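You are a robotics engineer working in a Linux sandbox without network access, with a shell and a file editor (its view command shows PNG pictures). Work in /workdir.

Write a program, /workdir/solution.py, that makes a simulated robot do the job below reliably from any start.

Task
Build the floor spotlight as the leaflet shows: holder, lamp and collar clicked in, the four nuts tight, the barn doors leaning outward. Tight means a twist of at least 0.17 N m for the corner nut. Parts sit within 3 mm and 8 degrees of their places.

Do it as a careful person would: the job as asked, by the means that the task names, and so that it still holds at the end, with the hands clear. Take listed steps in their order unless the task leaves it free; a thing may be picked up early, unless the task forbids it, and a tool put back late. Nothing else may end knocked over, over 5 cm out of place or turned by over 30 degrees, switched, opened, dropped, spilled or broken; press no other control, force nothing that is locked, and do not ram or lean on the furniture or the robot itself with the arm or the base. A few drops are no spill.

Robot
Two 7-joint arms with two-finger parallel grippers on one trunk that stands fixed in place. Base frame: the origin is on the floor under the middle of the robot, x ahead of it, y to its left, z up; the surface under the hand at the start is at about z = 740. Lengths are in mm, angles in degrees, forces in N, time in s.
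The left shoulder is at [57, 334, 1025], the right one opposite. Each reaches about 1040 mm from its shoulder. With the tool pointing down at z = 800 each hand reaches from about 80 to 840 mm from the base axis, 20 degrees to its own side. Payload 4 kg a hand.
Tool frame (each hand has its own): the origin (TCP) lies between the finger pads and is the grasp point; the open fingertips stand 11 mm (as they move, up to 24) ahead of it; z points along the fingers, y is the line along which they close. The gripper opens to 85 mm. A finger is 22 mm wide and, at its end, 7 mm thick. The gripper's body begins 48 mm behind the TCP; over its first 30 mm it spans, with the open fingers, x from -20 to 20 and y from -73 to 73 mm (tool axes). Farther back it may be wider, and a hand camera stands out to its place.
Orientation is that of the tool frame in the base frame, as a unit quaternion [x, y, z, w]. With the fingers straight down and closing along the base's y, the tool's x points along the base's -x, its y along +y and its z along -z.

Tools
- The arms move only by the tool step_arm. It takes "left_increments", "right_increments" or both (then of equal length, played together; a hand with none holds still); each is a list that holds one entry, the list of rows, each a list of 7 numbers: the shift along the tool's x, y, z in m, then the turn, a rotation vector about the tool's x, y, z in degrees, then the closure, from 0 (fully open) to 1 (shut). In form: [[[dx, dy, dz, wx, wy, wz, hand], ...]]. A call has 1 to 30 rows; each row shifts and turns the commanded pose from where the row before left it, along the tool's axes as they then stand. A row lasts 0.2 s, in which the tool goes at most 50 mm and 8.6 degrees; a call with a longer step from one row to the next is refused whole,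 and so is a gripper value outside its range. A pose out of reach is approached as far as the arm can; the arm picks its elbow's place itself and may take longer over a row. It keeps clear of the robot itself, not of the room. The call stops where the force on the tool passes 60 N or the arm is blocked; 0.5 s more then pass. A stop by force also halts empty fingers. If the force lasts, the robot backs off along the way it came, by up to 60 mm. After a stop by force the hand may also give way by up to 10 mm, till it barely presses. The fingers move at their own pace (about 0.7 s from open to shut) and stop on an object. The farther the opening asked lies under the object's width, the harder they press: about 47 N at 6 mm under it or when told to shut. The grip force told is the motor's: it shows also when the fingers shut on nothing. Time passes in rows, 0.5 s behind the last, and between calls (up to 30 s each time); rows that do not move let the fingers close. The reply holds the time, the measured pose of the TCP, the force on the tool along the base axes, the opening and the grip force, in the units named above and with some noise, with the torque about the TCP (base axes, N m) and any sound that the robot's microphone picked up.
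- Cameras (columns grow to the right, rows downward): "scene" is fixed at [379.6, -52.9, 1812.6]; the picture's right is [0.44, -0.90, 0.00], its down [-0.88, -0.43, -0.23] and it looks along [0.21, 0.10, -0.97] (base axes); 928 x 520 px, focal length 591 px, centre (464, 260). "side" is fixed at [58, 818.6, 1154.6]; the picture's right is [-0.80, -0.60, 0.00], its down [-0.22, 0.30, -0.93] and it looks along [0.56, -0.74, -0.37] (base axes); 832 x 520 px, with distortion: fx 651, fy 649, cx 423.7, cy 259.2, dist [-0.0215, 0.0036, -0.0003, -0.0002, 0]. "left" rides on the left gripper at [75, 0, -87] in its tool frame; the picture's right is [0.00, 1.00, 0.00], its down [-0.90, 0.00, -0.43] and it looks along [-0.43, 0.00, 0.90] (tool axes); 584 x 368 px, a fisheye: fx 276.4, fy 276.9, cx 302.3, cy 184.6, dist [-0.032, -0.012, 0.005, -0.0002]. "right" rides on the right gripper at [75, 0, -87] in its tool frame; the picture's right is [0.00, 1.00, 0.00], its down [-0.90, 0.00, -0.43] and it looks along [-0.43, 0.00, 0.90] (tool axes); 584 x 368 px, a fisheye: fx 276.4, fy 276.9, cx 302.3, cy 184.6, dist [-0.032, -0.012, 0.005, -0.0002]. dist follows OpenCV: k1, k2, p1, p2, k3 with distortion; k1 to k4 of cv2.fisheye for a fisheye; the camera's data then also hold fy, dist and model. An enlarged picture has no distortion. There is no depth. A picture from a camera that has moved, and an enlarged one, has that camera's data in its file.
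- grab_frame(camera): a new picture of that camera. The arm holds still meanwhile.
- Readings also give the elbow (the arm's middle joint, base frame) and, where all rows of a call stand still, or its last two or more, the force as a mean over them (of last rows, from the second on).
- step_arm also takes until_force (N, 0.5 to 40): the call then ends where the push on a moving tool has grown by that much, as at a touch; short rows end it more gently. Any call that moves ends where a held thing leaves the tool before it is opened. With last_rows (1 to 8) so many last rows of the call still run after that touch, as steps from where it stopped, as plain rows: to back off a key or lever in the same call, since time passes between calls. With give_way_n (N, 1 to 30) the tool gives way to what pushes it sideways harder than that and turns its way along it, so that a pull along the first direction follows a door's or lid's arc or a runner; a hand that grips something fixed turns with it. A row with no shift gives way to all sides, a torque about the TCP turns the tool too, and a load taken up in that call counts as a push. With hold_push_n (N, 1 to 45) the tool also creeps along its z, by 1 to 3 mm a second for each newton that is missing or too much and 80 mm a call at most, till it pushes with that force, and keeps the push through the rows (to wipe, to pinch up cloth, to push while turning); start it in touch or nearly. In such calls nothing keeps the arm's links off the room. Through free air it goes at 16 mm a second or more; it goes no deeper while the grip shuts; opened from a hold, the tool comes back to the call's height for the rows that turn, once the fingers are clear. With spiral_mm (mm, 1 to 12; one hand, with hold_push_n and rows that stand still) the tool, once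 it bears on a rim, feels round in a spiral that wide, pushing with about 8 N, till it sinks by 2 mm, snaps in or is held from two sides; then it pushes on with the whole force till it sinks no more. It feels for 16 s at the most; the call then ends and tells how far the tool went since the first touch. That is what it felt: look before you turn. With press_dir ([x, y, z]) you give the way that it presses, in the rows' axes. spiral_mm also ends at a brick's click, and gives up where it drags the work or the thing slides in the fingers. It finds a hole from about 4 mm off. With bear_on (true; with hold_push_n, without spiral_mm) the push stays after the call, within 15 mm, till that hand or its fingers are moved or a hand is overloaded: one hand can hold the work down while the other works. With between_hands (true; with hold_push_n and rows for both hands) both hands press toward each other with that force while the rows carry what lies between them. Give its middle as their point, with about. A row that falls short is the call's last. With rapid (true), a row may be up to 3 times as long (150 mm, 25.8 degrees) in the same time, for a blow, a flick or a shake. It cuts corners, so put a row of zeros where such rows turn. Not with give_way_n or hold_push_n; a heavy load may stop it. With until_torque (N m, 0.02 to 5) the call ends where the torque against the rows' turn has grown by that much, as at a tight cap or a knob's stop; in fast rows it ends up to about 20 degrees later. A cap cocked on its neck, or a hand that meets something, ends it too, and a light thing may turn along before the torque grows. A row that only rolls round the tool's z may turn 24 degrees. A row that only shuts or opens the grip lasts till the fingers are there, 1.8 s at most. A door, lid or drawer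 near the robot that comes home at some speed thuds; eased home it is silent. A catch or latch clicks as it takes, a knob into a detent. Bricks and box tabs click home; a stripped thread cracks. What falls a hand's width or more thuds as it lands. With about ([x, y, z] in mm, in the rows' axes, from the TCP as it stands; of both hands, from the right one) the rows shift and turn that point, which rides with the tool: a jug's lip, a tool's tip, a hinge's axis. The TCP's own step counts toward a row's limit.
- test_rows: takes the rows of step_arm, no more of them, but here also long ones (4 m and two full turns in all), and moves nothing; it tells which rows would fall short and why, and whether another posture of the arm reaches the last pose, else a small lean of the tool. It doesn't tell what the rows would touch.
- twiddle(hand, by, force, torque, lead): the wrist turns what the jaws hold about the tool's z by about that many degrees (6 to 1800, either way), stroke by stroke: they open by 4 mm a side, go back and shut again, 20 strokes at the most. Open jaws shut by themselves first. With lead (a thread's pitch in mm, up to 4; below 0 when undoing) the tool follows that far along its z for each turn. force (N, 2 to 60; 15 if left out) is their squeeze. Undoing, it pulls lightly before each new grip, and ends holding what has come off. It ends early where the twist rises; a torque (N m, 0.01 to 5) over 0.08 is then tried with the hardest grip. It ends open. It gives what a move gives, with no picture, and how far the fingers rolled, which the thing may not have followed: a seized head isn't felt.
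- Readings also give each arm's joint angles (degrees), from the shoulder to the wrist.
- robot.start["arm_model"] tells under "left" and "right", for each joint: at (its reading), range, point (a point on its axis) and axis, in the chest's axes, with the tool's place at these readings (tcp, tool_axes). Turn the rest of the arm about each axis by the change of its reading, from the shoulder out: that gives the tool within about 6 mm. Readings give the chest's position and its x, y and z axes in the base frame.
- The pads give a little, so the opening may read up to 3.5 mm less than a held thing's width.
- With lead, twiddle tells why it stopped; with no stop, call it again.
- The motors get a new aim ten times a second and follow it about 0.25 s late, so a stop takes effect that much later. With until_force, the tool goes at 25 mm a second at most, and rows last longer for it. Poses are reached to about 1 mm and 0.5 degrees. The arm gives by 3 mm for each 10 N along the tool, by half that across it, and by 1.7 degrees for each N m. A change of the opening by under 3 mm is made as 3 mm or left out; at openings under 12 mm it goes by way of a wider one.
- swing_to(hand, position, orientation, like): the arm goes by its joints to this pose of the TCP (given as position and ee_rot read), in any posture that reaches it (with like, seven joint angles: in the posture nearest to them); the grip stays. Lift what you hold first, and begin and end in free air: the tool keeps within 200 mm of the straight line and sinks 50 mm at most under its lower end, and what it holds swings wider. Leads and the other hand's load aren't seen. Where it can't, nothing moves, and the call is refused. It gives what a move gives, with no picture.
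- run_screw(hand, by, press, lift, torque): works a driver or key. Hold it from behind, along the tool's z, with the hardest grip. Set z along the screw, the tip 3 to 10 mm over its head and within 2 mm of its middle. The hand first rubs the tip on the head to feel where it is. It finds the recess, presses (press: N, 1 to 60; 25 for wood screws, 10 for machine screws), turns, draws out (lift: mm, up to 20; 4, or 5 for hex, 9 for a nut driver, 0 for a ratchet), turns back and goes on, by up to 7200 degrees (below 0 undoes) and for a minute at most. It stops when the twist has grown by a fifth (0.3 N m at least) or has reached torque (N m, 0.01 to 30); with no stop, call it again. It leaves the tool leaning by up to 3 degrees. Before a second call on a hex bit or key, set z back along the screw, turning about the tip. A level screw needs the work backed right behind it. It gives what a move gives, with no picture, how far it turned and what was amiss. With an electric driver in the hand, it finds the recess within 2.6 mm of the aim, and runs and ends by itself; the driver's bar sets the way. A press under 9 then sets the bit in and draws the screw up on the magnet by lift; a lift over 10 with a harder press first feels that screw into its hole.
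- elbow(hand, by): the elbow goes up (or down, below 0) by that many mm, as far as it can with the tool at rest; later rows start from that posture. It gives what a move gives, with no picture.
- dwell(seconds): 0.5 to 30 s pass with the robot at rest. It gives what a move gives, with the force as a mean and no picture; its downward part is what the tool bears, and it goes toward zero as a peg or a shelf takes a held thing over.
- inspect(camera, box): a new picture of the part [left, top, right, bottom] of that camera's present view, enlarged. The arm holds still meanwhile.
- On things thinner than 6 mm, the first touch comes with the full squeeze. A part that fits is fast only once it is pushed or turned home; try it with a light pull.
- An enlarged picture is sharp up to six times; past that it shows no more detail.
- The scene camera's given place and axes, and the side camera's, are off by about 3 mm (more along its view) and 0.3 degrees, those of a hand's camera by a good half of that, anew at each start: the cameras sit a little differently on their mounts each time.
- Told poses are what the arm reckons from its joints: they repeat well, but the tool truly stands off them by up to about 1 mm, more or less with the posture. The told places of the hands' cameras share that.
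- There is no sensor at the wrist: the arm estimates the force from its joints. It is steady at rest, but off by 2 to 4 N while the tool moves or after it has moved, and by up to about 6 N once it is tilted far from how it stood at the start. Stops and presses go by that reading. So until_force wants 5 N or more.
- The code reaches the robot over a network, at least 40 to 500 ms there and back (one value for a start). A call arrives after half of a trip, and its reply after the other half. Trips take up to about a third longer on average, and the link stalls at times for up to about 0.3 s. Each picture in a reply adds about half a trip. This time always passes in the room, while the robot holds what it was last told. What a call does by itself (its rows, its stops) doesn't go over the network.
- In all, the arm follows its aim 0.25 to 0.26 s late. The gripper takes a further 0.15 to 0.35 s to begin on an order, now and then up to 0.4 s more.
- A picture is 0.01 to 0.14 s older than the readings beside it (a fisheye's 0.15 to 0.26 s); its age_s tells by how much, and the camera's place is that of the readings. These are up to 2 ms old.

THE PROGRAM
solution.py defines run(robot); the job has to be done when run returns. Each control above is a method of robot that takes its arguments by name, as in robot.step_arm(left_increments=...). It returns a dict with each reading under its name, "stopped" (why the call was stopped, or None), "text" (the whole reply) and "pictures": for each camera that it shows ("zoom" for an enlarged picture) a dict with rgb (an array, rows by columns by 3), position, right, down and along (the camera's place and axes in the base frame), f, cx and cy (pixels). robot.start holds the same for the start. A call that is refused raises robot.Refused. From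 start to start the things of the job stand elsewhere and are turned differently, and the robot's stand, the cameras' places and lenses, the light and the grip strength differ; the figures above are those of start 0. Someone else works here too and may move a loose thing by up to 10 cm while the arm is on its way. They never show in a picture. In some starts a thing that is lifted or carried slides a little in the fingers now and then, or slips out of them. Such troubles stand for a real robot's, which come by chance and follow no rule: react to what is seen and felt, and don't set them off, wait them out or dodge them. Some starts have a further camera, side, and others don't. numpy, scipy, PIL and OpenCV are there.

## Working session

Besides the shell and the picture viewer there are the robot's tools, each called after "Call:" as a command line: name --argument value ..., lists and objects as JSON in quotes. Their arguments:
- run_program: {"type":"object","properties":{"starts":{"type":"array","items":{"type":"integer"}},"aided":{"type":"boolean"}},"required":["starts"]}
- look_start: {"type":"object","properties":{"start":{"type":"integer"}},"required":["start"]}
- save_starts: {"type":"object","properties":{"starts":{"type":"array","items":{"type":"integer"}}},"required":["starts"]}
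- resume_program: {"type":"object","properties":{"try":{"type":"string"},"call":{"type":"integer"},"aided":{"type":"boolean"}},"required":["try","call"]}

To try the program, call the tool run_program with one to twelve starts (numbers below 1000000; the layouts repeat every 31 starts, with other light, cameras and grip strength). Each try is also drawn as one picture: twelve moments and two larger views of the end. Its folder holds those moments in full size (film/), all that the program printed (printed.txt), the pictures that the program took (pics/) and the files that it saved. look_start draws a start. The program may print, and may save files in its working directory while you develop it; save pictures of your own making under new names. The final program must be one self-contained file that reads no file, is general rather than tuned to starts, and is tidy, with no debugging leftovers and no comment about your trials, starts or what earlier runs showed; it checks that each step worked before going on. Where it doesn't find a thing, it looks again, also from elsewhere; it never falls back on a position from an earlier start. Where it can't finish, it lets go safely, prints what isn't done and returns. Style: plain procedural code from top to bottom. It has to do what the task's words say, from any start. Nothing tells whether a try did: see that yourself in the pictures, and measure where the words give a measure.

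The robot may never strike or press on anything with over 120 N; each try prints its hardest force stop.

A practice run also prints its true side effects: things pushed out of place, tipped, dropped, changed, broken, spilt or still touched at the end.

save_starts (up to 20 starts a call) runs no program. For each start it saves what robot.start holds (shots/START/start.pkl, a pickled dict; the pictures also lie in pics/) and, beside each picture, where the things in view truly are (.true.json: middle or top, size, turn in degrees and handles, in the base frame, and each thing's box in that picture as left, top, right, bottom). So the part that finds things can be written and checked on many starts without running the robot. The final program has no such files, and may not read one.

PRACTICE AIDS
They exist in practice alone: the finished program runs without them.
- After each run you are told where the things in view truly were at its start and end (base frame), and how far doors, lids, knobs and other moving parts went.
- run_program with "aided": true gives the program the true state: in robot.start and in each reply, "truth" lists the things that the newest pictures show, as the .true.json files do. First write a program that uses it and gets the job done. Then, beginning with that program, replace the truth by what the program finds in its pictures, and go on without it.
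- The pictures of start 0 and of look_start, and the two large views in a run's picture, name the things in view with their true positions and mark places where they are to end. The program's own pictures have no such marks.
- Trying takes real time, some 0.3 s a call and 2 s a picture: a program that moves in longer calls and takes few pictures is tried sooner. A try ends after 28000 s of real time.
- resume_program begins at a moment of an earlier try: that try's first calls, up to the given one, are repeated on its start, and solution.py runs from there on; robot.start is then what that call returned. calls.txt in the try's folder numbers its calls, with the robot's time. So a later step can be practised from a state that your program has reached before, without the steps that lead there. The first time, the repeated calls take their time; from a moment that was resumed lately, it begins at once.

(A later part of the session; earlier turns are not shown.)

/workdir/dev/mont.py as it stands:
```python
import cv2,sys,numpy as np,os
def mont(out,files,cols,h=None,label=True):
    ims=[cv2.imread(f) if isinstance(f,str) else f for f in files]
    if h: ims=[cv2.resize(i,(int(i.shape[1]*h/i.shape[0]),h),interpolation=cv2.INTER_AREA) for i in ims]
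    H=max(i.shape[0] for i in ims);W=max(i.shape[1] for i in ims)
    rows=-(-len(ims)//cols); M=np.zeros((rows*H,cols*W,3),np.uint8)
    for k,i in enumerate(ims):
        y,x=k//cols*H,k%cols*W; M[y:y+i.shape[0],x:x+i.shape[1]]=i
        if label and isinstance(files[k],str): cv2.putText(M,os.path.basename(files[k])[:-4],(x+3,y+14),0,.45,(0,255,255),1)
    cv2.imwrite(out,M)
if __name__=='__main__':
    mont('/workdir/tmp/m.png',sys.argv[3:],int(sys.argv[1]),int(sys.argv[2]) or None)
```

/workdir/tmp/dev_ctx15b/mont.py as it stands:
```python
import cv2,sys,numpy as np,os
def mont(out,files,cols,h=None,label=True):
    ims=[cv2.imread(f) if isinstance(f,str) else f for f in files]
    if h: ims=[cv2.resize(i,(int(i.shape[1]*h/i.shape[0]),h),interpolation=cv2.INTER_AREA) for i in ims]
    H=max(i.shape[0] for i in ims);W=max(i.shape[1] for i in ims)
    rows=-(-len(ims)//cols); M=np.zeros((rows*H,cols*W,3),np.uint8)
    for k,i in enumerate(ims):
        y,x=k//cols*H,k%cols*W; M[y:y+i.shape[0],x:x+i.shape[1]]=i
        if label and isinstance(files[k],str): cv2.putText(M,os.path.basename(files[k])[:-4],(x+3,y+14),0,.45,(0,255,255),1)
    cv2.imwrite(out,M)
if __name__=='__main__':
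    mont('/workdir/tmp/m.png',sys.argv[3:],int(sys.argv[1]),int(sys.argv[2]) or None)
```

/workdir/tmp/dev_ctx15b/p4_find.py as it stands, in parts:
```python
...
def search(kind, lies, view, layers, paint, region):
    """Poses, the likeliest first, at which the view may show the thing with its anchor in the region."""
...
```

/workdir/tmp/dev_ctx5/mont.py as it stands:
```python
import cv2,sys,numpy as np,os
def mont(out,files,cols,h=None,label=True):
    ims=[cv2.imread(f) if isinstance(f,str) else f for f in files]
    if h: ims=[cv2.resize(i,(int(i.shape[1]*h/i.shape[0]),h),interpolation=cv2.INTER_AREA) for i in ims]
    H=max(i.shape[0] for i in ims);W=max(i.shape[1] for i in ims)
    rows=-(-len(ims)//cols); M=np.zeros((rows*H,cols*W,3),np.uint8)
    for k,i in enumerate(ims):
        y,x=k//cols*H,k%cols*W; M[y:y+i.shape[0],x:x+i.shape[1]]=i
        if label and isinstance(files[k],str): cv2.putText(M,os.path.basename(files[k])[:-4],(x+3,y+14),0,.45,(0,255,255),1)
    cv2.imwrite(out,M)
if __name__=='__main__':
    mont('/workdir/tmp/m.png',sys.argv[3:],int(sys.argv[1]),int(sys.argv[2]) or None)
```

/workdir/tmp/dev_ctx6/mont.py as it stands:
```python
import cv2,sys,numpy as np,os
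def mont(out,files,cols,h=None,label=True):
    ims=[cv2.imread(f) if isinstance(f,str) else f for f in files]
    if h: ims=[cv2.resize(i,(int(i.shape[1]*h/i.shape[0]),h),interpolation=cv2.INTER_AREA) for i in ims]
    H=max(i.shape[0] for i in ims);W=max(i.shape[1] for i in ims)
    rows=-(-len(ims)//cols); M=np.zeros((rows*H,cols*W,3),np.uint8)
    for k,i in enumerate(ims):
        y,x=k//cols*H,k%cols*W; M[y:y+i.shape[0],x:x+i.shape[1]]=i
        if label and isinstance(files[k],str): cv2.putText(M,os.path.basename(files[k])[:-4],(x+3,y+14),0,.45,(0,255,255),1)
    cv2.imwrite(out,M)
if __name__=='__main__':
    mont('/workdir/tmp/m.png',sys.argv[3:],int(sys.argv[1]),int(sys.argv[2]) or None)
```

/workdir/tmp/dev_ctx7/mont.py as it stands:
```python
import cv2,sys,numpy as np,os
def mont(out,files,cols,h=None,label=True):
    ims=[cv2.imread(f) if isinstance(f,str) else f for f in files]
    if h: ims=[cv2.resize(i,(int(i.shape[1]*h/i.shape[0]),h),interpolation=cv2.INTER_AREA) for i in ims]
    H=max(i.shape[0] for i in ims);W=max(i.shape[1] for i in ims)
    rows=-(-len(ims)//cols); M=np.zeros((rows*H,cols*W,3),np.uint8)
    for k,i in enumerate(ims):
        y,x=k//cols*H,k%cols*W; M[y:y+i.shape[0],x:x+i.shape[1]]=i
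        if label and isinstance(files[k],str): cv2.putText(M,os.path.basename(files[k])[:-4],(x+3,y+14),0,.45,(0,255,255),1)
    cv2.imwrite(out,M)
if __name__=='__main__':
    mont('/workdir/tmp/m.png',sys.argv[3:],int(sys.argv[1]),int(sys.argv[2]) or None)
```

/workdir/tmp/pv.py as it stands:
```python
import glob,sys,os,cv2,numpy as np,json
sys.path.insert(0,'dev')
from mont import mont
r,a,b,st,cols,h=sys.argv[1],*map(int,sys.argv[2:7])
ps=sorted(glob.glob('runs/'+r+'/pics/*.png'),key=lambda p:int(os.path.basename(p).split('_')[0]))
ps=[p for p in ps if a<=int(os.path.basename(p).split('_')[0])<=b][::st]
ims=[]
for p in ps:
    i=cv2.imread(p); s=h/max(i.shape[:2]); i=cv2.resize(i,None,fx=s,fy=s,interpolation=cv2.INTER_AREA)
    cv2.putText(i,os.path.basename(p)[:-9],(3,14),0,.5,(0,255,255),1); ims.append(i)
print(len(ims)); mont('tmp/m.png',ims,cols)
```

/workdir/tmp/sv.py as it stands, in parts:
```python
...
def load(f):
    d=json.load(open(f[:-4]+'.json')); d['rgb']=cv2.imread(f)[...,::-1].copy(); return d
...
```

View /workdir/tmp/m.png

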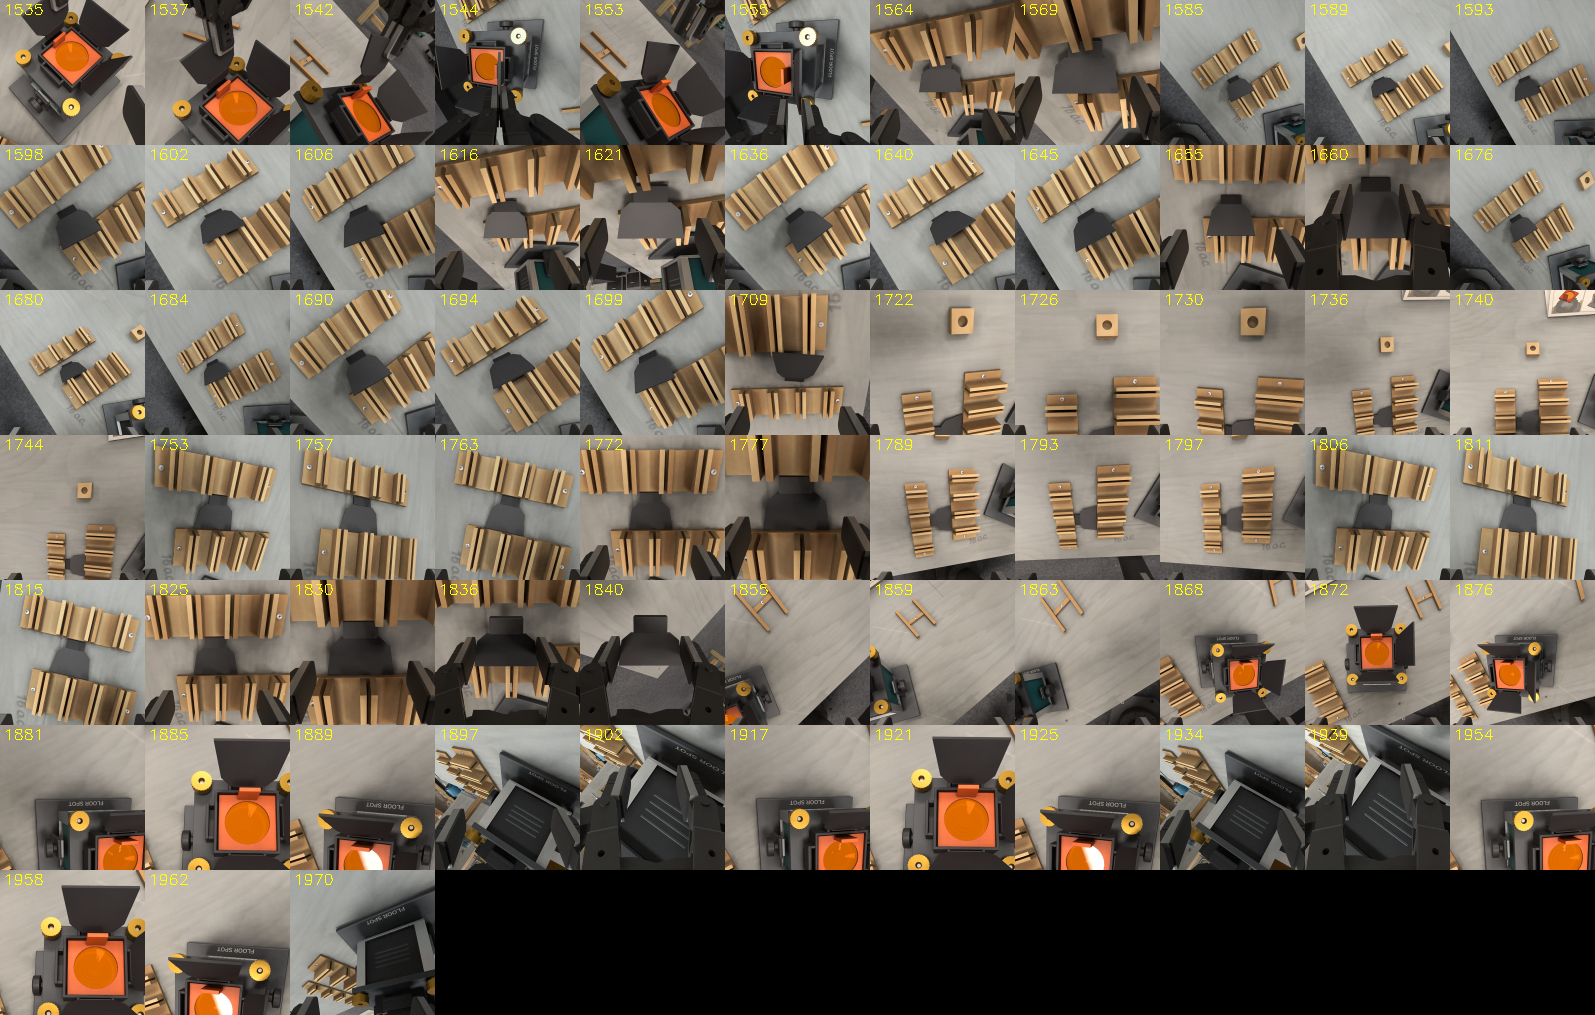

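```bash
cd /workdir && python3 - <<'E'
import glob,json
run='053_start364'
calls=[l.split() for l in open(f'runs/{run}/calls.txt')]
fs=sorted(glob.glob(f'runs/{run}/pics/*_zoom.json'),key=lambda f:int(f.split('/')[-1].split('_')[0])); it=iter(fs); t=0
for c in calls:
    d=float(c[1])-t;t=float(c[1]); x=''
    if c[3]=='inspect':
        f=next(it); j=json.load(open(f)); x=(f.split('/')[-1],j['position'],j['along'])
    if 1755<=int(c[0])<=1790: print(c[0],c[1],'%.1f'%d,c[3],x)
E
ls runs/053_start364/film; cat dev/p5_plan.py | sed -n 1,330p
```

```text
1755 3046.8 1.2 dwell 
1756 3047.0 0.2 inspect ('1830_zoom.json', [579.3, 303.1, 876.3], [-0.0676, -0.4358, -0.8975])
1757 3048.1 1.1 step_arm 
1758 3049.9 1.8 step_arm 
1759 3051.8 1.9 step_arm 
1760 3053.5 1.7 step_arm 
1761 3054.8 1.3 dwell 
1762 3055.0 0.2 inspect ('1836_zoom.json', [577.7, 302.8, 886.5], [-0.0625, -0.4361, -0.8977])
1763 3059.0 4.0 test_rows 
1764 3064.9 5.9 step_arm 
1765 3066.2 1.3 dwell 
1766 3066.4 0.2 inspect ('1840_zoom.json', [530.0, -143.6, 981.0], [-0.1131, -0.6923, -0.7127])
1767 3068.0 1.6 step_arm 
1768 3068.3 0.3 test_rows 
1769 3072.4 4.1 step_arm 
1770 3075.1 2.7 dwell 
1771 3076.1 1.0 step_arm 
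1772 3078.8 2.7 dwell 
1773 3079.3 0.5 test_rows 
1774 3083.9 4.6 step_arm 
1775 3084.9 1.0 elbow 
1776 3086.9 2.0 step_arm 
1777 3087.2 0.3 test_rows 
1778 3091.1 3.9 step_arm 
1779 3092.4 1.3 dwell 
1780 3092.6 0.2 inspect ('1855_zoom.json', [583.1, -123.6, 1103.9], [-0.3448, 0.0529, -0.9372])
1781 3093.1 0.5 test_rows 
1782 3095.0 1.9 step_arm 
1783 3096.3 1.3 dwell 
1784 3096.5 0.2 inspect ('1859_zoom.json', [417.4, -69.1, 1087.0], [0.0994, -0.1127, -0.9887])
1785 3096.9 0.4 test_rows 
1786 3098.9 2.0 step_arm 
1787 3100.1 1.2 dwell 
1788 3100.4 0.3 inspect ('1863_zoom.json', [453.3, -239.9, 1103.5], [-0.0157, 0.3476, -0.9375])
1789 3118.3 17.9 step_arm 
1790 3118.6 0.3 test_rows 
00_0s.png
01_99s.png
02_161s.png
03_315s.png
04_606s.png
05_923s.png
06_1140s.png
07_1559s.png
08_2132s.png
09_2770s.png
10_3072s.png
11_3415s.png


# ---------------------------------------------------------------- the hand and the room it needs

def tip_of(width):
    """How far the fingertips stand ahead of the TCP."""
    return float(np.interp(width, (0, 12, 25, 40, 60, 85), (24.1, 24.4, 24.1, 22.8, 19.3, 11.3)))


def opening_for(width):
    return float(np.clip(width + 8, 13, 85))


def hand_boxes(narrow, wide):
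    """Low and high corners of boxes that hold the +y half of the hand at any opening from narrow to wide."""
    tip, near, far = tip_of(narrow), narrow / 2, wide / 2
    return np.float32([((-11, near, tip - 37.5), (11, far + 7.5, tip)),
                       ((-8, near + 3, tip - 40), (8, far + 13.5, tip - 7)),
                       ((-15, near - 4, tip - 58), (15, far + 32, tip - 35)),
                       ((-22, -20, -105), (22, max(65, far + 33), tip - 49)),
                       ((-42, -20, -150), (42, 42, -76)),
                       ((30, -20, -120), (106, 20, -74)),
                       ((-61, -20, -110), (-37, 24, -64)),
                       ((-55, -20, -360), (55, 55, -128)),
                       ((0, -20, -205), (92, 42, -128))])


def hand_points(boxes, counts):
    """A lattice of points in each box of both halves of the hand."""
    points = np.vstack([np.stack(np.meshgrid(*np.linspace(low, high, counts).T), -1).reshape(-1, 3)
                        for low, high in boxes])
    return np.vstack([points, points * (1, -1, 1)])


def room(pose, boxes, points):
    """The gap (mm, 25 at most) between the points and the hand at the pose, or on its way there along its z."""
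    local = (points - np.float32(pose[:3, 3])) @ np.float32(pose[:3, :3])
    x, y, z = local[(local[:, 2] < boxes[:, 1, 2].max() + 25) & (local[:, 2] > -380) & (np.abs(local[:, 1]) < 100)].T
    low, high, y = boxes[:, 0, :, None], boxes[:, 1, :, None], np.abs(y)
    outside = np.maximum(np.maximum(low[:, 0] - x, x - high[:, 0]), np.maximum(low[:, 1] - y, y - high[:, 1]))
    return float(np.maximum(outside, z - high[:, 2]).min(initial=25))


def surface(kind):
    return np.vstack([SHAPES[kind]["points"], SHAPES[kind]["skin"]])


def all_points(without):
    return np.vstack([np.empty((0, 3))] + [carry(thing["pose"], surface(thing["kind"])) for thing in state["things"]
                                           if not any(thing is other for other in without)])


def obstacles(near, without=()):
    """Points on the known things: all of those near the point, and a share of those farther off."""
    points = all_points(without)
    distance, share = norm(points - near), np.arange(len(points))
    tall = points[:, 2] > TABLE + 35
    return np.float32(points[(distance < 60) | (distance < 130) & (share % 3 == 0) | tall & (share % 9 == 0)])


def aboard(thing):
    """Whether the thing is within or above the chassis' cage."""
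    return np.abs(carry(inv(state["chassis"]["pose"]), centre_of(thing))[:2]).max() < 56


def arm_room(hand, pose, points):
    """The gap between the points and the forearm."""
    elbow = elbow_for(hand, pose)
    forearm = pose[:3, 3] - WRIST_TO_TCP * pose[:3, 2] - elbow
    part = np.clip((points - elbow) @ forearm / (forearm @ forearm), 0, 1)
    return norm(points - elbow - part[:, None] * forearm).min(initial=200) - 65


# ---------------------------------------------------------------- ways to grip each part

def both_ends(low, high, dips):
    return [((0, 0, high), Y, -Z, dips), ((0, 0, low), Y, Z, dips)]


PANEL_PINCHES = [((x, 0, 79), Y, -Z, (12, 18)) for x in (-24, 0, 24)] \
    + [((side * 42.3, 0, 45), Y, -side * X, (18,)) for side in (-1, 1)] + [((0, 0, 39.5), Z, Y, (0.9,))]

# A pinch: a point, the line along which the fingers close, the way in, and how far past the point the pads may dip.
PINCHES = {
    "holder": both_ends(0, 24, (9, 14, 20)) + [((0, 0, 12), Y, X, (6, 11))],
    "reflector": both_ends(21.5, 30, (8, 12, 17)) + [((0, 0, 26), Y, X, (10,))],
    "ring": both_ends(3.8, 20, (9, 13, 18)) + [((0, 0, 12), Y, X, (10,))],
    "lens": both_ends(7, 19, (7, 10.5, 16)) + [((0, 0, 13), Y, X, (10,))],
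    "nut": both_ends(4, 14, (7.4, 10, 13)) + [((0, 0, 9), Y, X, (6, 10))],
    "lamp": both_ends(0, 38, (12, 17)) + [((0, 0, z), Y, X, (3.5, 5.8)) for z in (-1, 30)]
    + [((0, y, 21.5), Z, X, (4.5,)) for y in (-6, -3, 0, 3, 6)],
    "louvred panel": PANEL_PINCHES,
    "plain panel": PANEL_PINCHES,
    "mount": [((0, 0, 13.7), Y, -Z, (5.1,))],
    "collar": both_ends(8, 24.6, (9, 15)) + [((side * 36, 0, 24.6), Y, -Z, (10,)) for side in (-1, 1)]
    + [((0, 0, 14), Y, X, (10,))],
    "filter": [((0, -25.5, 24), across, -Z, (10, 15)) for across in (X, Y)]
    + [((0, 4, 2), X, way * Z, (1.3, 5)) for way in (-1, 1)],
    "leaf": [((0, 0.8, -11), X, way * BLADE_NORMAL, (1.8, 2.8, 4.2, 5.6, 9)) for way in (-1, 1)]
    + [((0, 0.8, -15.7), across, Z, (12,)) for across in (X, Y)]
    + [((x, 9.5, 12.5), CHORD, way * CHORD_NORMAL, (2.2, 4.5, 8)) for x in (-12, 0, 12) for way in (-1, 1)]
    + [(BLADE * along, X, way * BLADE_NORMAL, (2.5, 5, 9)) for along in (8, 15, 22, 29, 40) for way in (-1, 1)]
    + [(BLADE * 44.6 + X * x, BLADE_NORMAL, -BLADE, (14, 22)) for x in (-20, 0, 20)]
    + [(BLADE * 29 + X * side * 31, BLADE_NORMAL, -side * X, (14, 22)) for side in (-1, 1)],
}


def grip_at(kind, tip):
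    """The grip that results with the middle of the fingertips at that frame of the part, or None."""
    points = carry(inv(tip), surface(kind))
    inside = np.minimum(11 - np.abs(points[:, 0]), np.minimum(-points[:, 2], points[:, 2] + 37.5))
    points, inside = points[inside > 0], inside[inside > 0]
    if not len(points):
        return None
    low, high = points[:, 1].min(), points[:, 1].max()
    centres, spreads, edgewise = [], [], kind == "leaf" and high - low > 36
    for face in (low, high):
        weights = np.clip(inside / 2.5, 0, 1) * (np.abs(points[:, 1] - face) < 0.45)
        centres.append(np.average(points, 0, weights))
        spreads.append(np.sqrt((weights @ norm(points - centres[-1]) ** 2 / weights.sum() + 0.5) * weights.max()))
        if weights.max() < 0.36 or edgewise and centres[-1][2] > -2.2:
            return None
    width, skew = high - low, norm((centres[0] - centres[1])[::2])
    frame = tip @ shift(0, (low + high) / 2, -tip_of(width))
    slant = 0.3 if kind == "leaf" and not edgewise else 0.17
    if not 2 < width < 82.5 or skew > 2 + slant * width \
            or room(frame, hand_boxes(width + 1.2, opening_for(width)), surface(kind)) < 0.4:
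        return None
    lever = norm(carry(tip, np.mean(centres, 0)) - SHAPES[kind]["skin"].mean(0))
    askew = 8 * skew / (width + 5) + 30 * KINDS[kind]["round"] * abs(tip[2, 1]) * norm(tip[:2, 1])
    cost = (2 + lever / 10) / min(spreads) + askew + 0.4 * (width > 78) + 3 * edgewise
    return {"frame": frame, "width": width, "cost": cost}


def pinch_tips(kind):
    """Groups of like frames for the fingertips: at the part's pinches, and just above the table that it lies on."""
    for point, across, inward, dips in PINCHES[kind]:
        pinch = shift(*point)
        pinch[:3, :3] = np.c_[np.cross(across, inward), across, inward]
        for lean in (0, 8, -8, 17, -17, 30, -30, 45, -45, 60, -60):
            for dip in dips:
                yield [pinch @ shift(aside, 0, dip - 11 * abs(np.sin(np.radians(lean)))) @ turn_y(lean)
                       for aside in (0, 3, -3, 6, -6)]
    for lie in KINDS[kind]["lies"] if kind in ("leaf", "lamp") else ():
        for yaw in range(0, 180, 10):
            for lean in (0, 20, -20, 35, -35, 48, -48, 58, -58):
                height = TABLE + 0.5 + 11 * abs(np.sin(np.radians(lean)))
                floor = inv(resting(kind, lie)) @ turn_z(yaw) @ shift(z=height)
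                yield [floor @ shift(aside) @ DOWN @ turn_y(lean) for aside in range(-54, 55, 2)]


def grips_of(kind):
    """All the grips on a part: the tool's frame in the part's frame, the width, and a cost for a weak hold."""
    if kind not in state["grips"]:
        groups = [[grip for grip in (grip_at(kind, tip) for tip in tips) if grip] for tips in pinch_tips(kind)]
        grips = [min(group, key=lambda grip: round(grip["cost"], 1)) for group in groups if group]
        state["grips"][kind] = grips + [{**grip, "frame": grip["frame"] @ turn_z(180)} for grip in grips]
    return state["grips"][kind]


def vary_grips(kind):
    """Adds grips that lie a little off the known ones, for a part in a tight place."""
    grips = grips_of(kind)
    chance = np.random.default_rng(len(grips))
    tips = [grip["frame"] @ shift(*chance.normal((0, 0, tip_of(grip["width"])), (4, 0, 2)))
            @ turn(chance.normal(0, (4, 8, 6))) for grip in chance.choice(grips, 1500)]
    grips += [{**grip, "cost": grip["cost"] + 2} for grip in (grip_at(kind, tip) for tip in tips) if grip]


def likes(kind):
    """The turns that leave a part looking the same."""
    return np.array([turn_z(yaw) for yaw in range(0, 360, 15)] if KINDS[kind]["round"] else symmetries(kind))


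def boxes_for(grip):
    return hand_boxes(grip["width"], opening_for(grip["width"]))


def over_table(tools, grip):
    """How far the hand stays above the table at each of the poses."""
    boxes, up = boxes_for(grip), tools[..., 2, None, :3] * (1, 0, 1) - np.abs(tools[..., 2, None, :3]) * Y
    return np.minimum(boxes[:, 0] * up, boxes[:, 1] * up).sum(-1).min(-1) + tools[..., 2, 3] - TABLE


def efforts(hand, tools, grip, rise):
    """What it costs the arm to grip at each of the poses and to lift by rise; infinite where it cannot."""
    leans, costs = np.degrees(np.arccos(np.clip(-tools[..., 2, 2], -1, 1))), np.full(tools.shape[:-2], np.inf)
    reach = norm(tools[..., :3, 3] - WRIST_TO_TCP * tools[..., :3, 2] - state["shoulder"][hand])
    fits = (leans < 95) & (reach < UPPER_ARM + FOREARM) & (over_table(tools, grip) > -0.3)
    if fits.any():
        poses = np.array([tools[fits], tools[fits] @ shift(z=-30), shift(z=rise) @ tools[fits]])
        costs[fits] = strain(hand, poses).max(0) + (leans[fits] / 50) ** 2
    return costs


def failures(frame):
    """How often a grip like this one has been in vain in the present step."""
    return sum(rows_between(frame, other @ like, 4) < 2
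               for other in state["failed"] for like in (np.eye(4), turn_z(180)))


def ways_to_hold(kind, poses, grips, without, rise, hands=HANDS):
    """Each hand's and grip's best way to hold the part at one of the poses and lift it by rise, cheapest first."""
    poses, ways = np.array(poses), []
    points = obstacles(carry(poses[0], middle_of(SHAPES[kind])), without)
    tall = points[points[:, 2] > TABLE + 60]
    for index, grip in enumerate(grips):
        tools, gaps = poses @ grip["frame"], {}
        for hand in hands:
            costs, best = efforts(hand, tools, grip, rise) + 2 * failures(grip["frame"]), {"cost": np.inf}
            for at in np.argsort(costs):
                if costs[at] >= best["cost"] - 0.2:
                    break
                if at not in gaps:
                    gaps[at] = 25
                    for height in np.linspace(0, rise, 2 + int(rise // 25)) if tools[at, 2, 2] > -0.9995 else (0,):
                        if gaps[at] > 0.8:
                            gaps[at] = min(gaps[at], room(shift(z=height) @ tools[at], boxes_for(grip), points))
                if gaps[at] > 0.8 and costs[at] + 3 / gaps[at] < best["cost"] and arm_room(hand, tools[at], tall) > 0:
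                    best = {"cost": costs[at] + 3 / gaps[at], "hand": hand, "grip": grip, "index": index,
                            "pose": poses[at], "gap": gaps[at]}
            ways += [best] if best["cost"] < np.inf else []
    return sorted(ways, key=price)


def price(way):
    return way["cost"] + way["grip"]["cost"]


# ---------------------------------------------------------------- getting a part from one grip into another

def other_than(hand):
    return HANDS[hand == "left"]


def hands_apart(first, second):
    """The gap between two hands with these grips on one part."""
    boxes = boxes_for(first), boxes_for(second)
    points = np.float32(np.vstack([hand_points(boxes[0][:3], 5), hand_points(boxes[0][3:], 4)]))
    relative = inv(first["frame"]) @ second["frame"]
    return min(room(relative, boxes[1][:2], points), room(relative, boxes[1][2:], points) - 8)


MEETING_TURNS = np.array([placed(turn(vector), (0, 0, 0))
                          for vector in Rotation.random(1500, 1).as_rotvec(degrees=True)])


def meeting_spots():
    """Places in the air between the arms, well within the table's edges and away from the chassis, each with a cost."""
    spots, kept = np.array([(x, y) for x in range(420, 700, 20) for y in range(-300, 301, 20)], float), []
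    costs = norm(spots - (470, 0)) / 150 + np.maximum(130 - inland(spots), 0) / 25 \
        + np.maximum(240 - norm(spots - state["chassis"]["pose"][:2, 3]), 0) / 60
    for at in np.argsort(costs):
        if len(kept) < 3 and (norm(spots[kept] - spots[at]) > 90).all():
            kept.append(at)
    return [(np.append(spots[at], height), costs[at] - costs.min() + extra)
            for at in kept for height, extra in ((900, 0), (990, 0.5))]


def meeting(kind, spots, giver, given, taken):
    """The cost and the pose of a part in the air at which both hands can have it in their grips."""
    taker, best = other_than(giver), (np.inf, None)
    for spot, extra, points in spots:
        if extra >= best[0]:
            continue
        poses = shift(*spot) @ MEETING_TURNS @ shift(*-middle_of(SHAPES[kind]))
        tools = {giver: poses @ given["frame"], taker: poses @ taken["frame"]}
        costs = np.full(len(poses), extra, float)
        for hand in HANDS:
            costs += np.maximum(strain(hand, tools[hand]), strain(hand, tools[hand] @ shift(z=-80)))
            costs += np.where(tools[hand][:, 2, 2] < 0.1, 0.5 * (1 + SIDE[hand] * tools[hand][:, 1, 2]), np.inf)
        costs[tools["right"][:, 1, 2] - tools["left"][:, 1, 2] < 0.8] = np.inf
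        for at in np.argsort(costs)[:6]:
            if costs[at] < best[0] and all(room(pose, hand_boxes(0, 85), points) > 20
                                           and arm_room(hand, pose, points) > 20 for hand in HANDS
                                           for pose in (tools[hand][at], tools[hand][at] @ shift(z=-80))):
                best = costs[at], poses[at]
    return best


def varied(ways, most):
    """The cheapest ways that differ from each other."""
    kept = []
    for way in ways:
        if len(kept) < most and all(way["hand"] != other["hand"]
                                    or rows_between(way["grip"]["frame"], other["grip"]["frame"], 4) > 2.4
                                    for other in kept):
            kept.append(way)
    return kept


def handover(thing, firsts, seconds):
    """The cheapest passing of a part from one of the first ways to hold it to one of the second."""
    kind = thing["kind"]
    pairs = [(price(first) + price(second), first, second, like) for first in firsts for second in seconds
             if first["hand"] != second["hand"] for like in likes(kind)[::2 if KINDS[kind]["round"] else 1]]
    spots = [(spot, extra, obstacles(spot, [thing])) for spot, extra in meeting_spots()]
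    best, tries = {"cost": np.inf}, 0
    for cost, first, second, like in sorted(pairs, key=lambda pair: pair[0]):
        taken = {**second["grip"], "frame": like @ second["grip"]["frame"]}
        if cost + 1 >= best["cost"] or tries > 60:
            break
        opposed = angle_between(first["grip"]["frame"][:3, 2], taken["frame"][:3, 2]) > 55
        if opposed and (gap := hands_apart(first["grip"], taken)) > 3:
            tries += 1
            strained, pose = meeting(kind, spots, first["hand"], first["grip"], taken)
            if cost + strained + 6 / gap < best["cost"]:
                best = {"cost": cost + strained + 6 / gap, "first": first, "taken": taken, "meeting": pose}
    return best


# A place to set a part down on is planned this far above the table; the rest of the way is felt.
SHY = 3.0


def free_spots(kind, without):
    """Places on the table with room for the part and a hand, the roomiest first."""
    spots = [(x, y) for x in range(300, 800, 20) for y in range(-400, 700, 20)]
    spaces = np.minimum(cKDTree(all_points(without)[::4, :2]).query(spots)[0], inland(spots)) - radius_of(SHAPES[kind])
    return [(spots[at], spaces[at]) for at in np.argsort(-spaces) if spaces[at] > 12]


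def hindrance(thing, pose, ways):
    """What the things about it add to the cost of taking the part up from that pose in one of the ways."""
    poses = pose @ likes(thing["kind"])
    hopes = np.array([efforts(way["hand"], poses @ way["grip"]["frame"], way["grip"], 40).min() + price(way)
                      for way in ways])
    for way in (ways[at] for at in np.argsort(hopes) if hopes[at] < np.inf):
        for again in ways_to_hold(thing["kind"], poses, [way["grip"]], [thing], 40, [way["hand"]]):
            return again["cost"] + price(way) - hopes.min()
```

```bash
cd /workdir && python3 - <<'E'
import cv2,numpy as np
a=cv2.imread('runs/053_start364/film/10_3072s.png'); b=cv2.imread('runs/053_start364/pics/1840_zoom.png'); c=cv2.imread('runs/053_start364/pics/1836_zoom.png')
a=cv2.resize(a,None,fx=1.8,fy=1.8,interpolation=cv2.INTER_CUBIC); cv2.imwrite('tmp/m.png',np.hstack([a,np.vstack([cv2.resize(c,(360,360)),cv2.resize(b,(360,360))])]))
E
sed -n 330,464p dev/p5_plan.py
```

```text
            return again["cost"] + price(way) - hopes.min()
    return np.inf


def relay(thing, firsts, seconds):
    """The cheapest way to set the part down where one of the second ways to hold it can take it up again.
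    If need be, it is let go a little above the table, the fingertips being on that."""
    kind, options, best = thing["kind"], [], {"cost": np.inf}
    lies = np.array([[resting(kind, turn_z(yaw) @ lie) @ like for like in likes(kind)]
                     for lie in KINDS[kind]["lies"] for yaw in np.arange(0, KINDS[kind]["yaws"] or 1, 30)])
    spots = free_spots(kind, [thing])[:240:3]
    if not spots or not seconds or "panel" in kind:
        return best
    poses = np.array([shift(*spot) @ lies for spot, _ in spots])
    after = np.min([efforts(way["hand"], poses @ way["grip"]["frame"], way["grip"], 40) + price(way)
                    for way in seconds], 0)
    after = after.min(2, keepdims=True) + np.array([15 / min(space, 70) for _, space in spots])[:, None, None]
    for first in firsts[:6]:
        drops, held = np.clip(-over_table(poses @ first["grip"]["frame"], first["grip"]), SHY, 16), poses.copy()
        held[..., 2, 3] += drops
        costs = efforts(first["hand"], held @ first["grip"]["frame"], first["grip"], 40) + after
        costs += (drops > SHY + 0.3) * (3 + drops / 5)
        options += [(costs[at].min() + price(first), first, held[at][costs[at] < costs[at].min() + 0.7])
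                    for at in np.argsort(costs.min((1, 2)))[:8] if costs[at].min() < np.inf]
    for cost, first, places in sorted(options, key=lambda option: option[0]):
        if cost + 0.5 >= best["cost"]:
            break
        for way in ways_to_hold(kind, places, [first["grip"]], [thing], 40, [first["hand"]]):
            total = cost + 3 / way["gap"] + hindrance(thing, resting(kind, way["pose"]), seconds)
            if total < best["cost"]:
                best = {"cost": total, "first": first, "down": way}
    return best


def route(thing, firsts, lasts):
    """How to get the part from one of the first ways to hold it into one of the last: straight, by way of the table,
    from hand to hand, or by up to three such changes. A change costs more each time that it is made in one step."""
    ends = {(way["hand"], way["index"]): way for way in lasts}
    routes = [{"cost": price(way) + price(ends[key]), "first": way, "last": ends[key]}
              for way in firsts if (key := (way["hand"], way["index"])) in ends] + [{"cost": np.inf}]
    firsts, seconds = varied(firsts, 24), varied(lasts, 24)
    for extra, planner in ((3, relay), (5, handover), (8, relay), (10, handover), (20, handover)):
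        if firsts and lasts and min(option["cost"] for option in routes) > extra + 3:
            seconds = go_betweens(thing, seconds) if extra in (8, 20) else seconds
            option = planner(thing, firsts, seconds)
            routes.append({**option, "cost": option["cost"] + extra + 2 * state["changes"].count(planner.__name__)})
    return min(routes, key=lambda option: option["cost"])


def go_betweens(thing, lasts):
    """Ways to hold the part from which the other hand can take it in one of the last ways,
    with some for each way that it may lie."""
    kind = thing["kind"]
    ways = [{"hand": hand, "grip": grip, "cost": 0} for grip in sorted(grips_of(kind), key=lambda grip: grip["cost"])
            for hand in {other_than(way["hand"]) for way in lasts}]
    chosen = varied(ways, 60)
    for lie in KINDS[kind]["lies"]:
        lying = resting(kind, lie)
        chosen += varied([way for way in ways if over_table(lying @ way["grip"]["frame"], way["grip"]) > -0.3], 8)
    onward = [(way, handover(thing, [way], [last for last in lasts if last["hand"] != way["hand"]][:6])["cost"])
              for way in chosen]
    return sorted([{**way, "cost": cost - way["grip"]["cost"]} for way, cost in onward if cost < np.inf], key=price)


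# ---------------------------------------------------------------- sliding a part to where it can be gripped

def relief_of(points, corner):
    """A map, a cell to the mm from that corner on, of how high the things with these points stand, bar their rims."""
    relief = np.zeros((700, 700))
    np.maximum.at(relief, tuple(np.int32(points[:, :2] - corner).clip(0, 699).T), points[:, 2])
    return ndimage.grey_erosion(ndimage.grey_dilation(relief, 9), 12)


def slides(thing):
    """Shifts along the table that take the thing to where it lies freer and in easier reach, with their costs, cheapest
    first. After shifts that were in vain, longer ones in other directions are preferred. In the cage, the way leads
    toward the middle."""
    if aboard(thing) and centre_of(thing)[2] < TABLE + FLOOR + 35:
        inward = (state["chassis"]["pose"][:3, 3] - centre_of(thing)) * (1, 1, 0)
        return [(2 * len(state["slid"]) + 40 / (norm(inward) * part + 1), inward * part) for part in (0.55, 0.35)]
    body = carry(thing["pose"], SHAPES[thing["kind"]]["points"][::4])
    others, corner = all_points([thing]), centre_of(thing)[:2] - 350
    lengths, options, tree, relief = np.arange(4, 260, 4), [], cKDTree(others[:, :2]), relief_of(others, corner)
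    for yaw in range(0, 360, 10):
        shifts = lengths[:, None] * turn_z(yaw)[:3, 0]
        places, bodies = centre_of(thing) + shifts, (body + shifts[:, None])[..., :2]
        crowding = 35 - np.minimum(tree.query(bodies, distance_upper_bound=35)[0], 35)
        clashes = (relief[tuple(np.int32(bodies - corner).T)].T > body[:, 2] + 2.5).sum(1)
        awkward = np.min([np.abs(norm((places - state["shoulder"][hand])[:, :2]) - 520) for hand in HANDS], 0)
        costs = np.cumsum(np.minimum(clashes / 8, 1)) + crowding.mean(1) / 4 + crowding.max(1) / 15 + lengths / 80
        costs += np.maximum(awkward - 130, 0) / 30 + np.interp(inland(places), (20, 35, 80), (30, 2, 0))
        costs += np.maximum(170 - norm((places - state["chassis"]["pose"][:3, 3])[:, :2]), 0) / 30
        costs += 2 * sum(angle_between(shifts[0], earlier) < 25 for earlier in state["slid"])
        costs[:6] = np.inf
        costs += np.maximum(20 * len(state["slid"]) - lengths, 0) / 25
        options.append((costs.min(), shifts[costs.argmin()]))
    return sorted(options, key=lambda option: option[0])


def touches(thing):
    """Openings, costs and poses with which both fingertips rest on the thing, near its middle."""
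    body = carry(thing["pose"], surface(thing["kind"]))
    middle = carry(thing["pose"], SHAPES[thing["kind"]]["skin"].mean(0))
    leaning = np.array([DOWN @ turn_y(lean) @ shift(9 * np.sign(lean)) for lean in (0, 20, -20, 35, -35, 48, 60)])
    for yaw in range(0, 360, 10 if aboard(thing) or state["troubles"] > 1 else 30):
        for offset in (0, 10, -10):
            spot = shift(*middle[:2]) @ turn_z(yaw) @ shift(offset)
            along, across, heights = carry(inv(spot), body).T
            for width in (0, 12, 30, 46)[not aboard(thing) and state["troubles"] < 2:]:
                under = [(np.abs(along) < 11) & (np.abs(side * across - width / 2 - 3) < 5) for side in (-1, 1)]
                low, high = sorted(heights[finger].max(initial=0) for finger in under)
                if high - low < 20 < low:
                    cost = (high - low + abs(offset)) / 8 + abs(width - 12) / 12
                    yield width, cost, shift(z=high) @ spot @ leaning @ shift(z=-tip_of(width))


def slide_for(thing):
    """The cheapest way to make one of the shifts with the fingertips pressed on the thing.
    After trouble, less room will do."""
    best, stances, gap = {"cost": np.inf}, list(touches(thing)), max(1.5 - state["troubles"] / 2, -2)
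    for cost, move_by in slides(thing)[:36 if state["troubles"] else 12]:
        stroke = np.array([shift(*offset) for offset in np.linspace(0, move_by, 3 + int(norm(move_by) / 15))])
        points = np.vstack([obstacles(centre_of(thing) + move_by * part, [thing]) for part in (0, 0.6)])
        options = [(cost + extra + effort, hand, width, start)
                   for width, extra, starts in stances for hand in HANDS if cost + extra < best["cost"]
                   for start, effort in zip(starts, efforts(hand, stroke[[0, -1], None] @ shift(z=2) @ starts,
                                                            {"width": width}, 40).max(0))]
        for total, hand, width, start in sorted(options, key=lambda option: option[0]):
            path = stroke @ start
            path[4:, 2, 3] -= over_table(start, {"width": width}) - 2
            if total < best["cost"] and all(room(pose, hand_boxes(width, width), points) > gap
                                            and arm_room(hand, pose, points) > 0 for pose in path):
                grip = {"frame": inv(thing["pose"]) @ start, "width": width}
                best = {"cost": total, "first": {"hand": hand, "pose": thing["pose"], "grip": grip}, "slide": move_by}
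    return best
```

View /workdir/tmp/m.png

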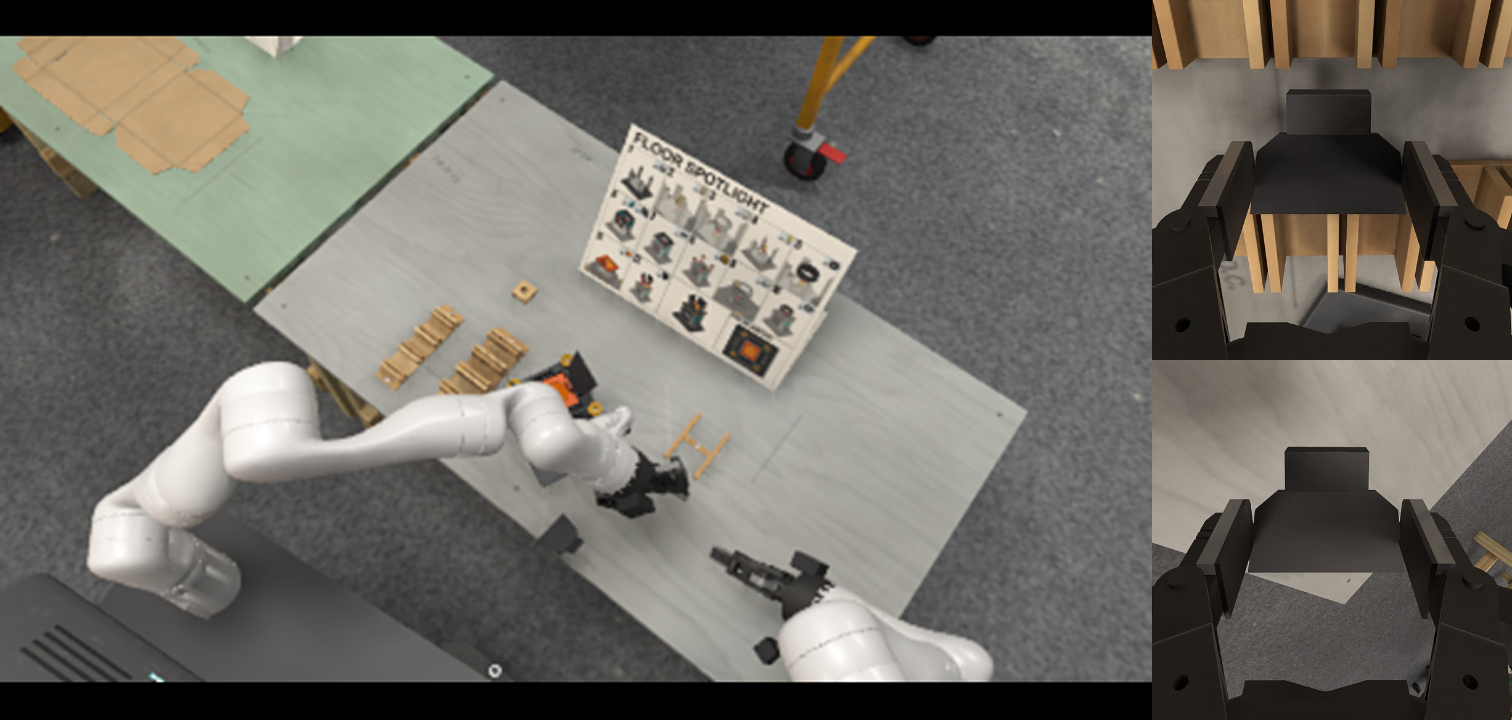

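```bash
cd /workdir && cat > tmp/a8.py <<'E'
import glob,re,collections
C=collections.Counter()
for f in sorted(glob.glob('runs/*/log.txt')):
    if f<'runs/033': continue
    blocks=re.split(r'(?m)^STEP ',open(f).read())
    for i,b in enumerate(blocks):
        if not re.match(r'\d+ leaf',b) or '> pick_up' not in b: continue
        m=re.search(r'first:(\w+) lean(\d+) w(\d+) gap(\d+) gc([\d.]+)(.*)',b)
        if not m: continue
        w=int(m[3]); cls='edge' if w>36 and float(m[5])>3 else 'chord' if w>36 else 'tab' if w>20 else 'face'
        out=re.search(r'!! pick_up (.*)',b); out=out[1] if out else None
        nxt=blocks[i+1] if i+1<len(blocks) else ''
        act=re.search(r'> (\w+)',nxt); act=act[1] if act else '-'
        if not out:
            o=re.search(r'!! (?:pass_over|set_down|put_home) (.*)',nxt); out=act+': '+(o[1] if o else 'ok')
        C[cls,out]+=1
        if w>60: print(f[5:-8],b.split('\n')[0],m[0][:45],re.findall(r'shut \w+ ([\d.]+)',b),out)
for k in sorted(C): print(C[k],k)
E
python3 tmp/a8.py | tail -75; python3 tmp/pv.py 053_start365 600 1200 1 1 50
```

```text
038_start240 19 leaf #1448 first:left lean27 w61 gap3 gc5.2 taken w3 3.2 ['60.4'] pass_over: ok
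3 ('edge', 'pass_over: ok')
1 ('edge', 'set_down: ok')
5 ('face', 'put_home: ok')
1 ('face', 'put_home: the leaf is not in its seat')
1 ('face', 'put_home: the leaf will not go in')
8 ('tab', 'pass_over: dropped')
202 ('tab', 'pass_over: ok')
6 ('tab', 'pass_over: the arm was stopped on its way')
1 ('tab', 'pass_over: the part has slipped out')
1 ('tab', 'put_aside: ok')
1 ('tab', 'set_down: dropped')
29 ('tab', 'set_down: ok')
1 ('tab', 'the arm was stopped on its way')
30 ('tab', 'the leaf could not be gripped')
5 ('tab', 'the leaf has slipped')
2 ('tab', 'the leaf is not where it was')
87
```

```bash
cd /workdir; ls; ls runs* 2>/dev/null | tail -30; cat tmp/pv.py; cat dev/build.sh; wc -l dev/p*.py
```

```text
dev
pics
runs
shots
solution.py
start0
tmp
048_start342
048_start344
048_start345
048_start355
049_start277
050_start343
050_start346
050_start347
050_start348
050_start349
050_start350
050_start351
050_start352
050_start353
050_start354
050_start356
050_start357
052_start351
053_start358
053_start359
053_start360
053_start361
053_start362
053_start363
053_start364
053_start365
053_start366
053_start367
053_start368
053_start369
import glob,sys,os,cv2,numpy as np,json
sys.path.insert(0,'dev')
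from mont import mont
r,a,b,st,cols,h=sys.argv[1],*map(int,sys.argv[2:7])
ps=sorted(glob.glob('runs/'+r+'/pics/*.png'),key=lambda p:int(os.path.basename(p).split('_')[0]))
ps=[p for p in ps if a<=int(os.path.basename(p).split('_')[0])<=b][::st]
ims=[]
for p in ps:
    i=cv2.imread(p); s=h/max(i.shape[:2]); i=cv2.resize(i,None,fx=s,fy=s,interpolation=cv2.INTER_AREA)
    cv2.putText(i,os.path.basename(p)[:-9],(3,14),0,.5,(0,255,255),1); ims.append(i)
print(len(ims)); mont('tmp/m.png',ims,cols)
#!/bin/bash
# usage: build.sh final | build.sh dev [STOP] [RESUME.pkl] [extra.py]
cd /workdir
cat dev/p[1-9]_*.py > solution.py
if [ "$1" = dev ]; then
  echo "STOP=${2:-None}; RESUME='${3:+/workdir/$3}'; TRACED='survey pick_up pass_over set_down put_home refine tighten study make_sure recover slide_clear click_in put_aside find_chassis regain_assembly check_seat seek call_witness feel_in holds_twist'.split()" >> solution.py
  cat dev/harness.py >> solution.py
  [ -n "$4" ] && cat $4 >> solution.py
fi
python3 -c "import ast;ast.parse(open('/workdir/solution.py').read())" && wc -l solution.py
   238 dev/p1_arm.py
   192 dev/p2_mesh.py
   166 dev/p3_parts.py
   387 dev/p4_find.py
   464 dev/p5_plan.py
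   132 dev/p6_see.py
   240 dev/p7_move.py
   344 dev/p8_job.py
   455 dev/p9_seat.py
  2618 total
```

```bash
cd /workdir; cat runs/053_start365/printed.txt | tail -40; ls runs/053_start365; ls runs/053_start365/pics | tail -60; tail -5 runs/053_start365/calls.txt
```

```text
ring: the part has slipped out
ring: the ring is not where it was
nut: the part has slipped out
nut: the nut is not where it was
nut: the part has slipped out
nut: the nut is not where it was
nut: no nut is to be seen
nut: no nut is to be seen
nut: no nut is to be seen
the nut could not be fitted
Not done: nut, lens, collar, filter, leaf, leaf, leaf, leaf
calls.txt
film
film.png
pics
printed.txt
solution.py
768_zoom.json
768_zoom.png
772_zoom.json
772_zoom.png
779_zoom.json
779_zoom.png
781_zoom.json
781_zoom.png
785_zoom.json
785_zoom.png
787_zoom.json
787_zoom.png
795_zoom.json
795_zoom.png
797_zoom.json
797_zoom.png
806_zoom.json
806_zoom.png
808_zoom.json
808_zoom.png
875_zoom.json
875_zoom.png
877_zoom.json
877_zoom.png
888_zoom.json
888_zoom.png
893_zoom.json
893_zoom.png
899_zoom.json
899_zoom.png
909_zoom.json
909_zoom.png
913_zoom.json
913_zoom.png
918_zoom.json
918_zoom.png
928_zoom.json
928_zoom.png
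933_zoom.json
933_zoom.png
937_zoom.json
937_zoom.png
942_zoom.json
942_zoom.png
947_zoom.json
947_zoom.png
953_zoom.json
953_zoom.png
957_zoom.json
957_zoom.png
959_zoom.json
959_zoom.png
963_zoom.json
963_zoom.png
972_zoom.json
972_zoom.png
981_zoom.json
981_zoom.png
983_zoom.json
983_zoom.png
2160 3462.9 s inspect
2161 3474.6 s test_rows
2162 3480.7 s step_arm
2163 3481.9 s step_arm
2164 3483.6 s elbow
```

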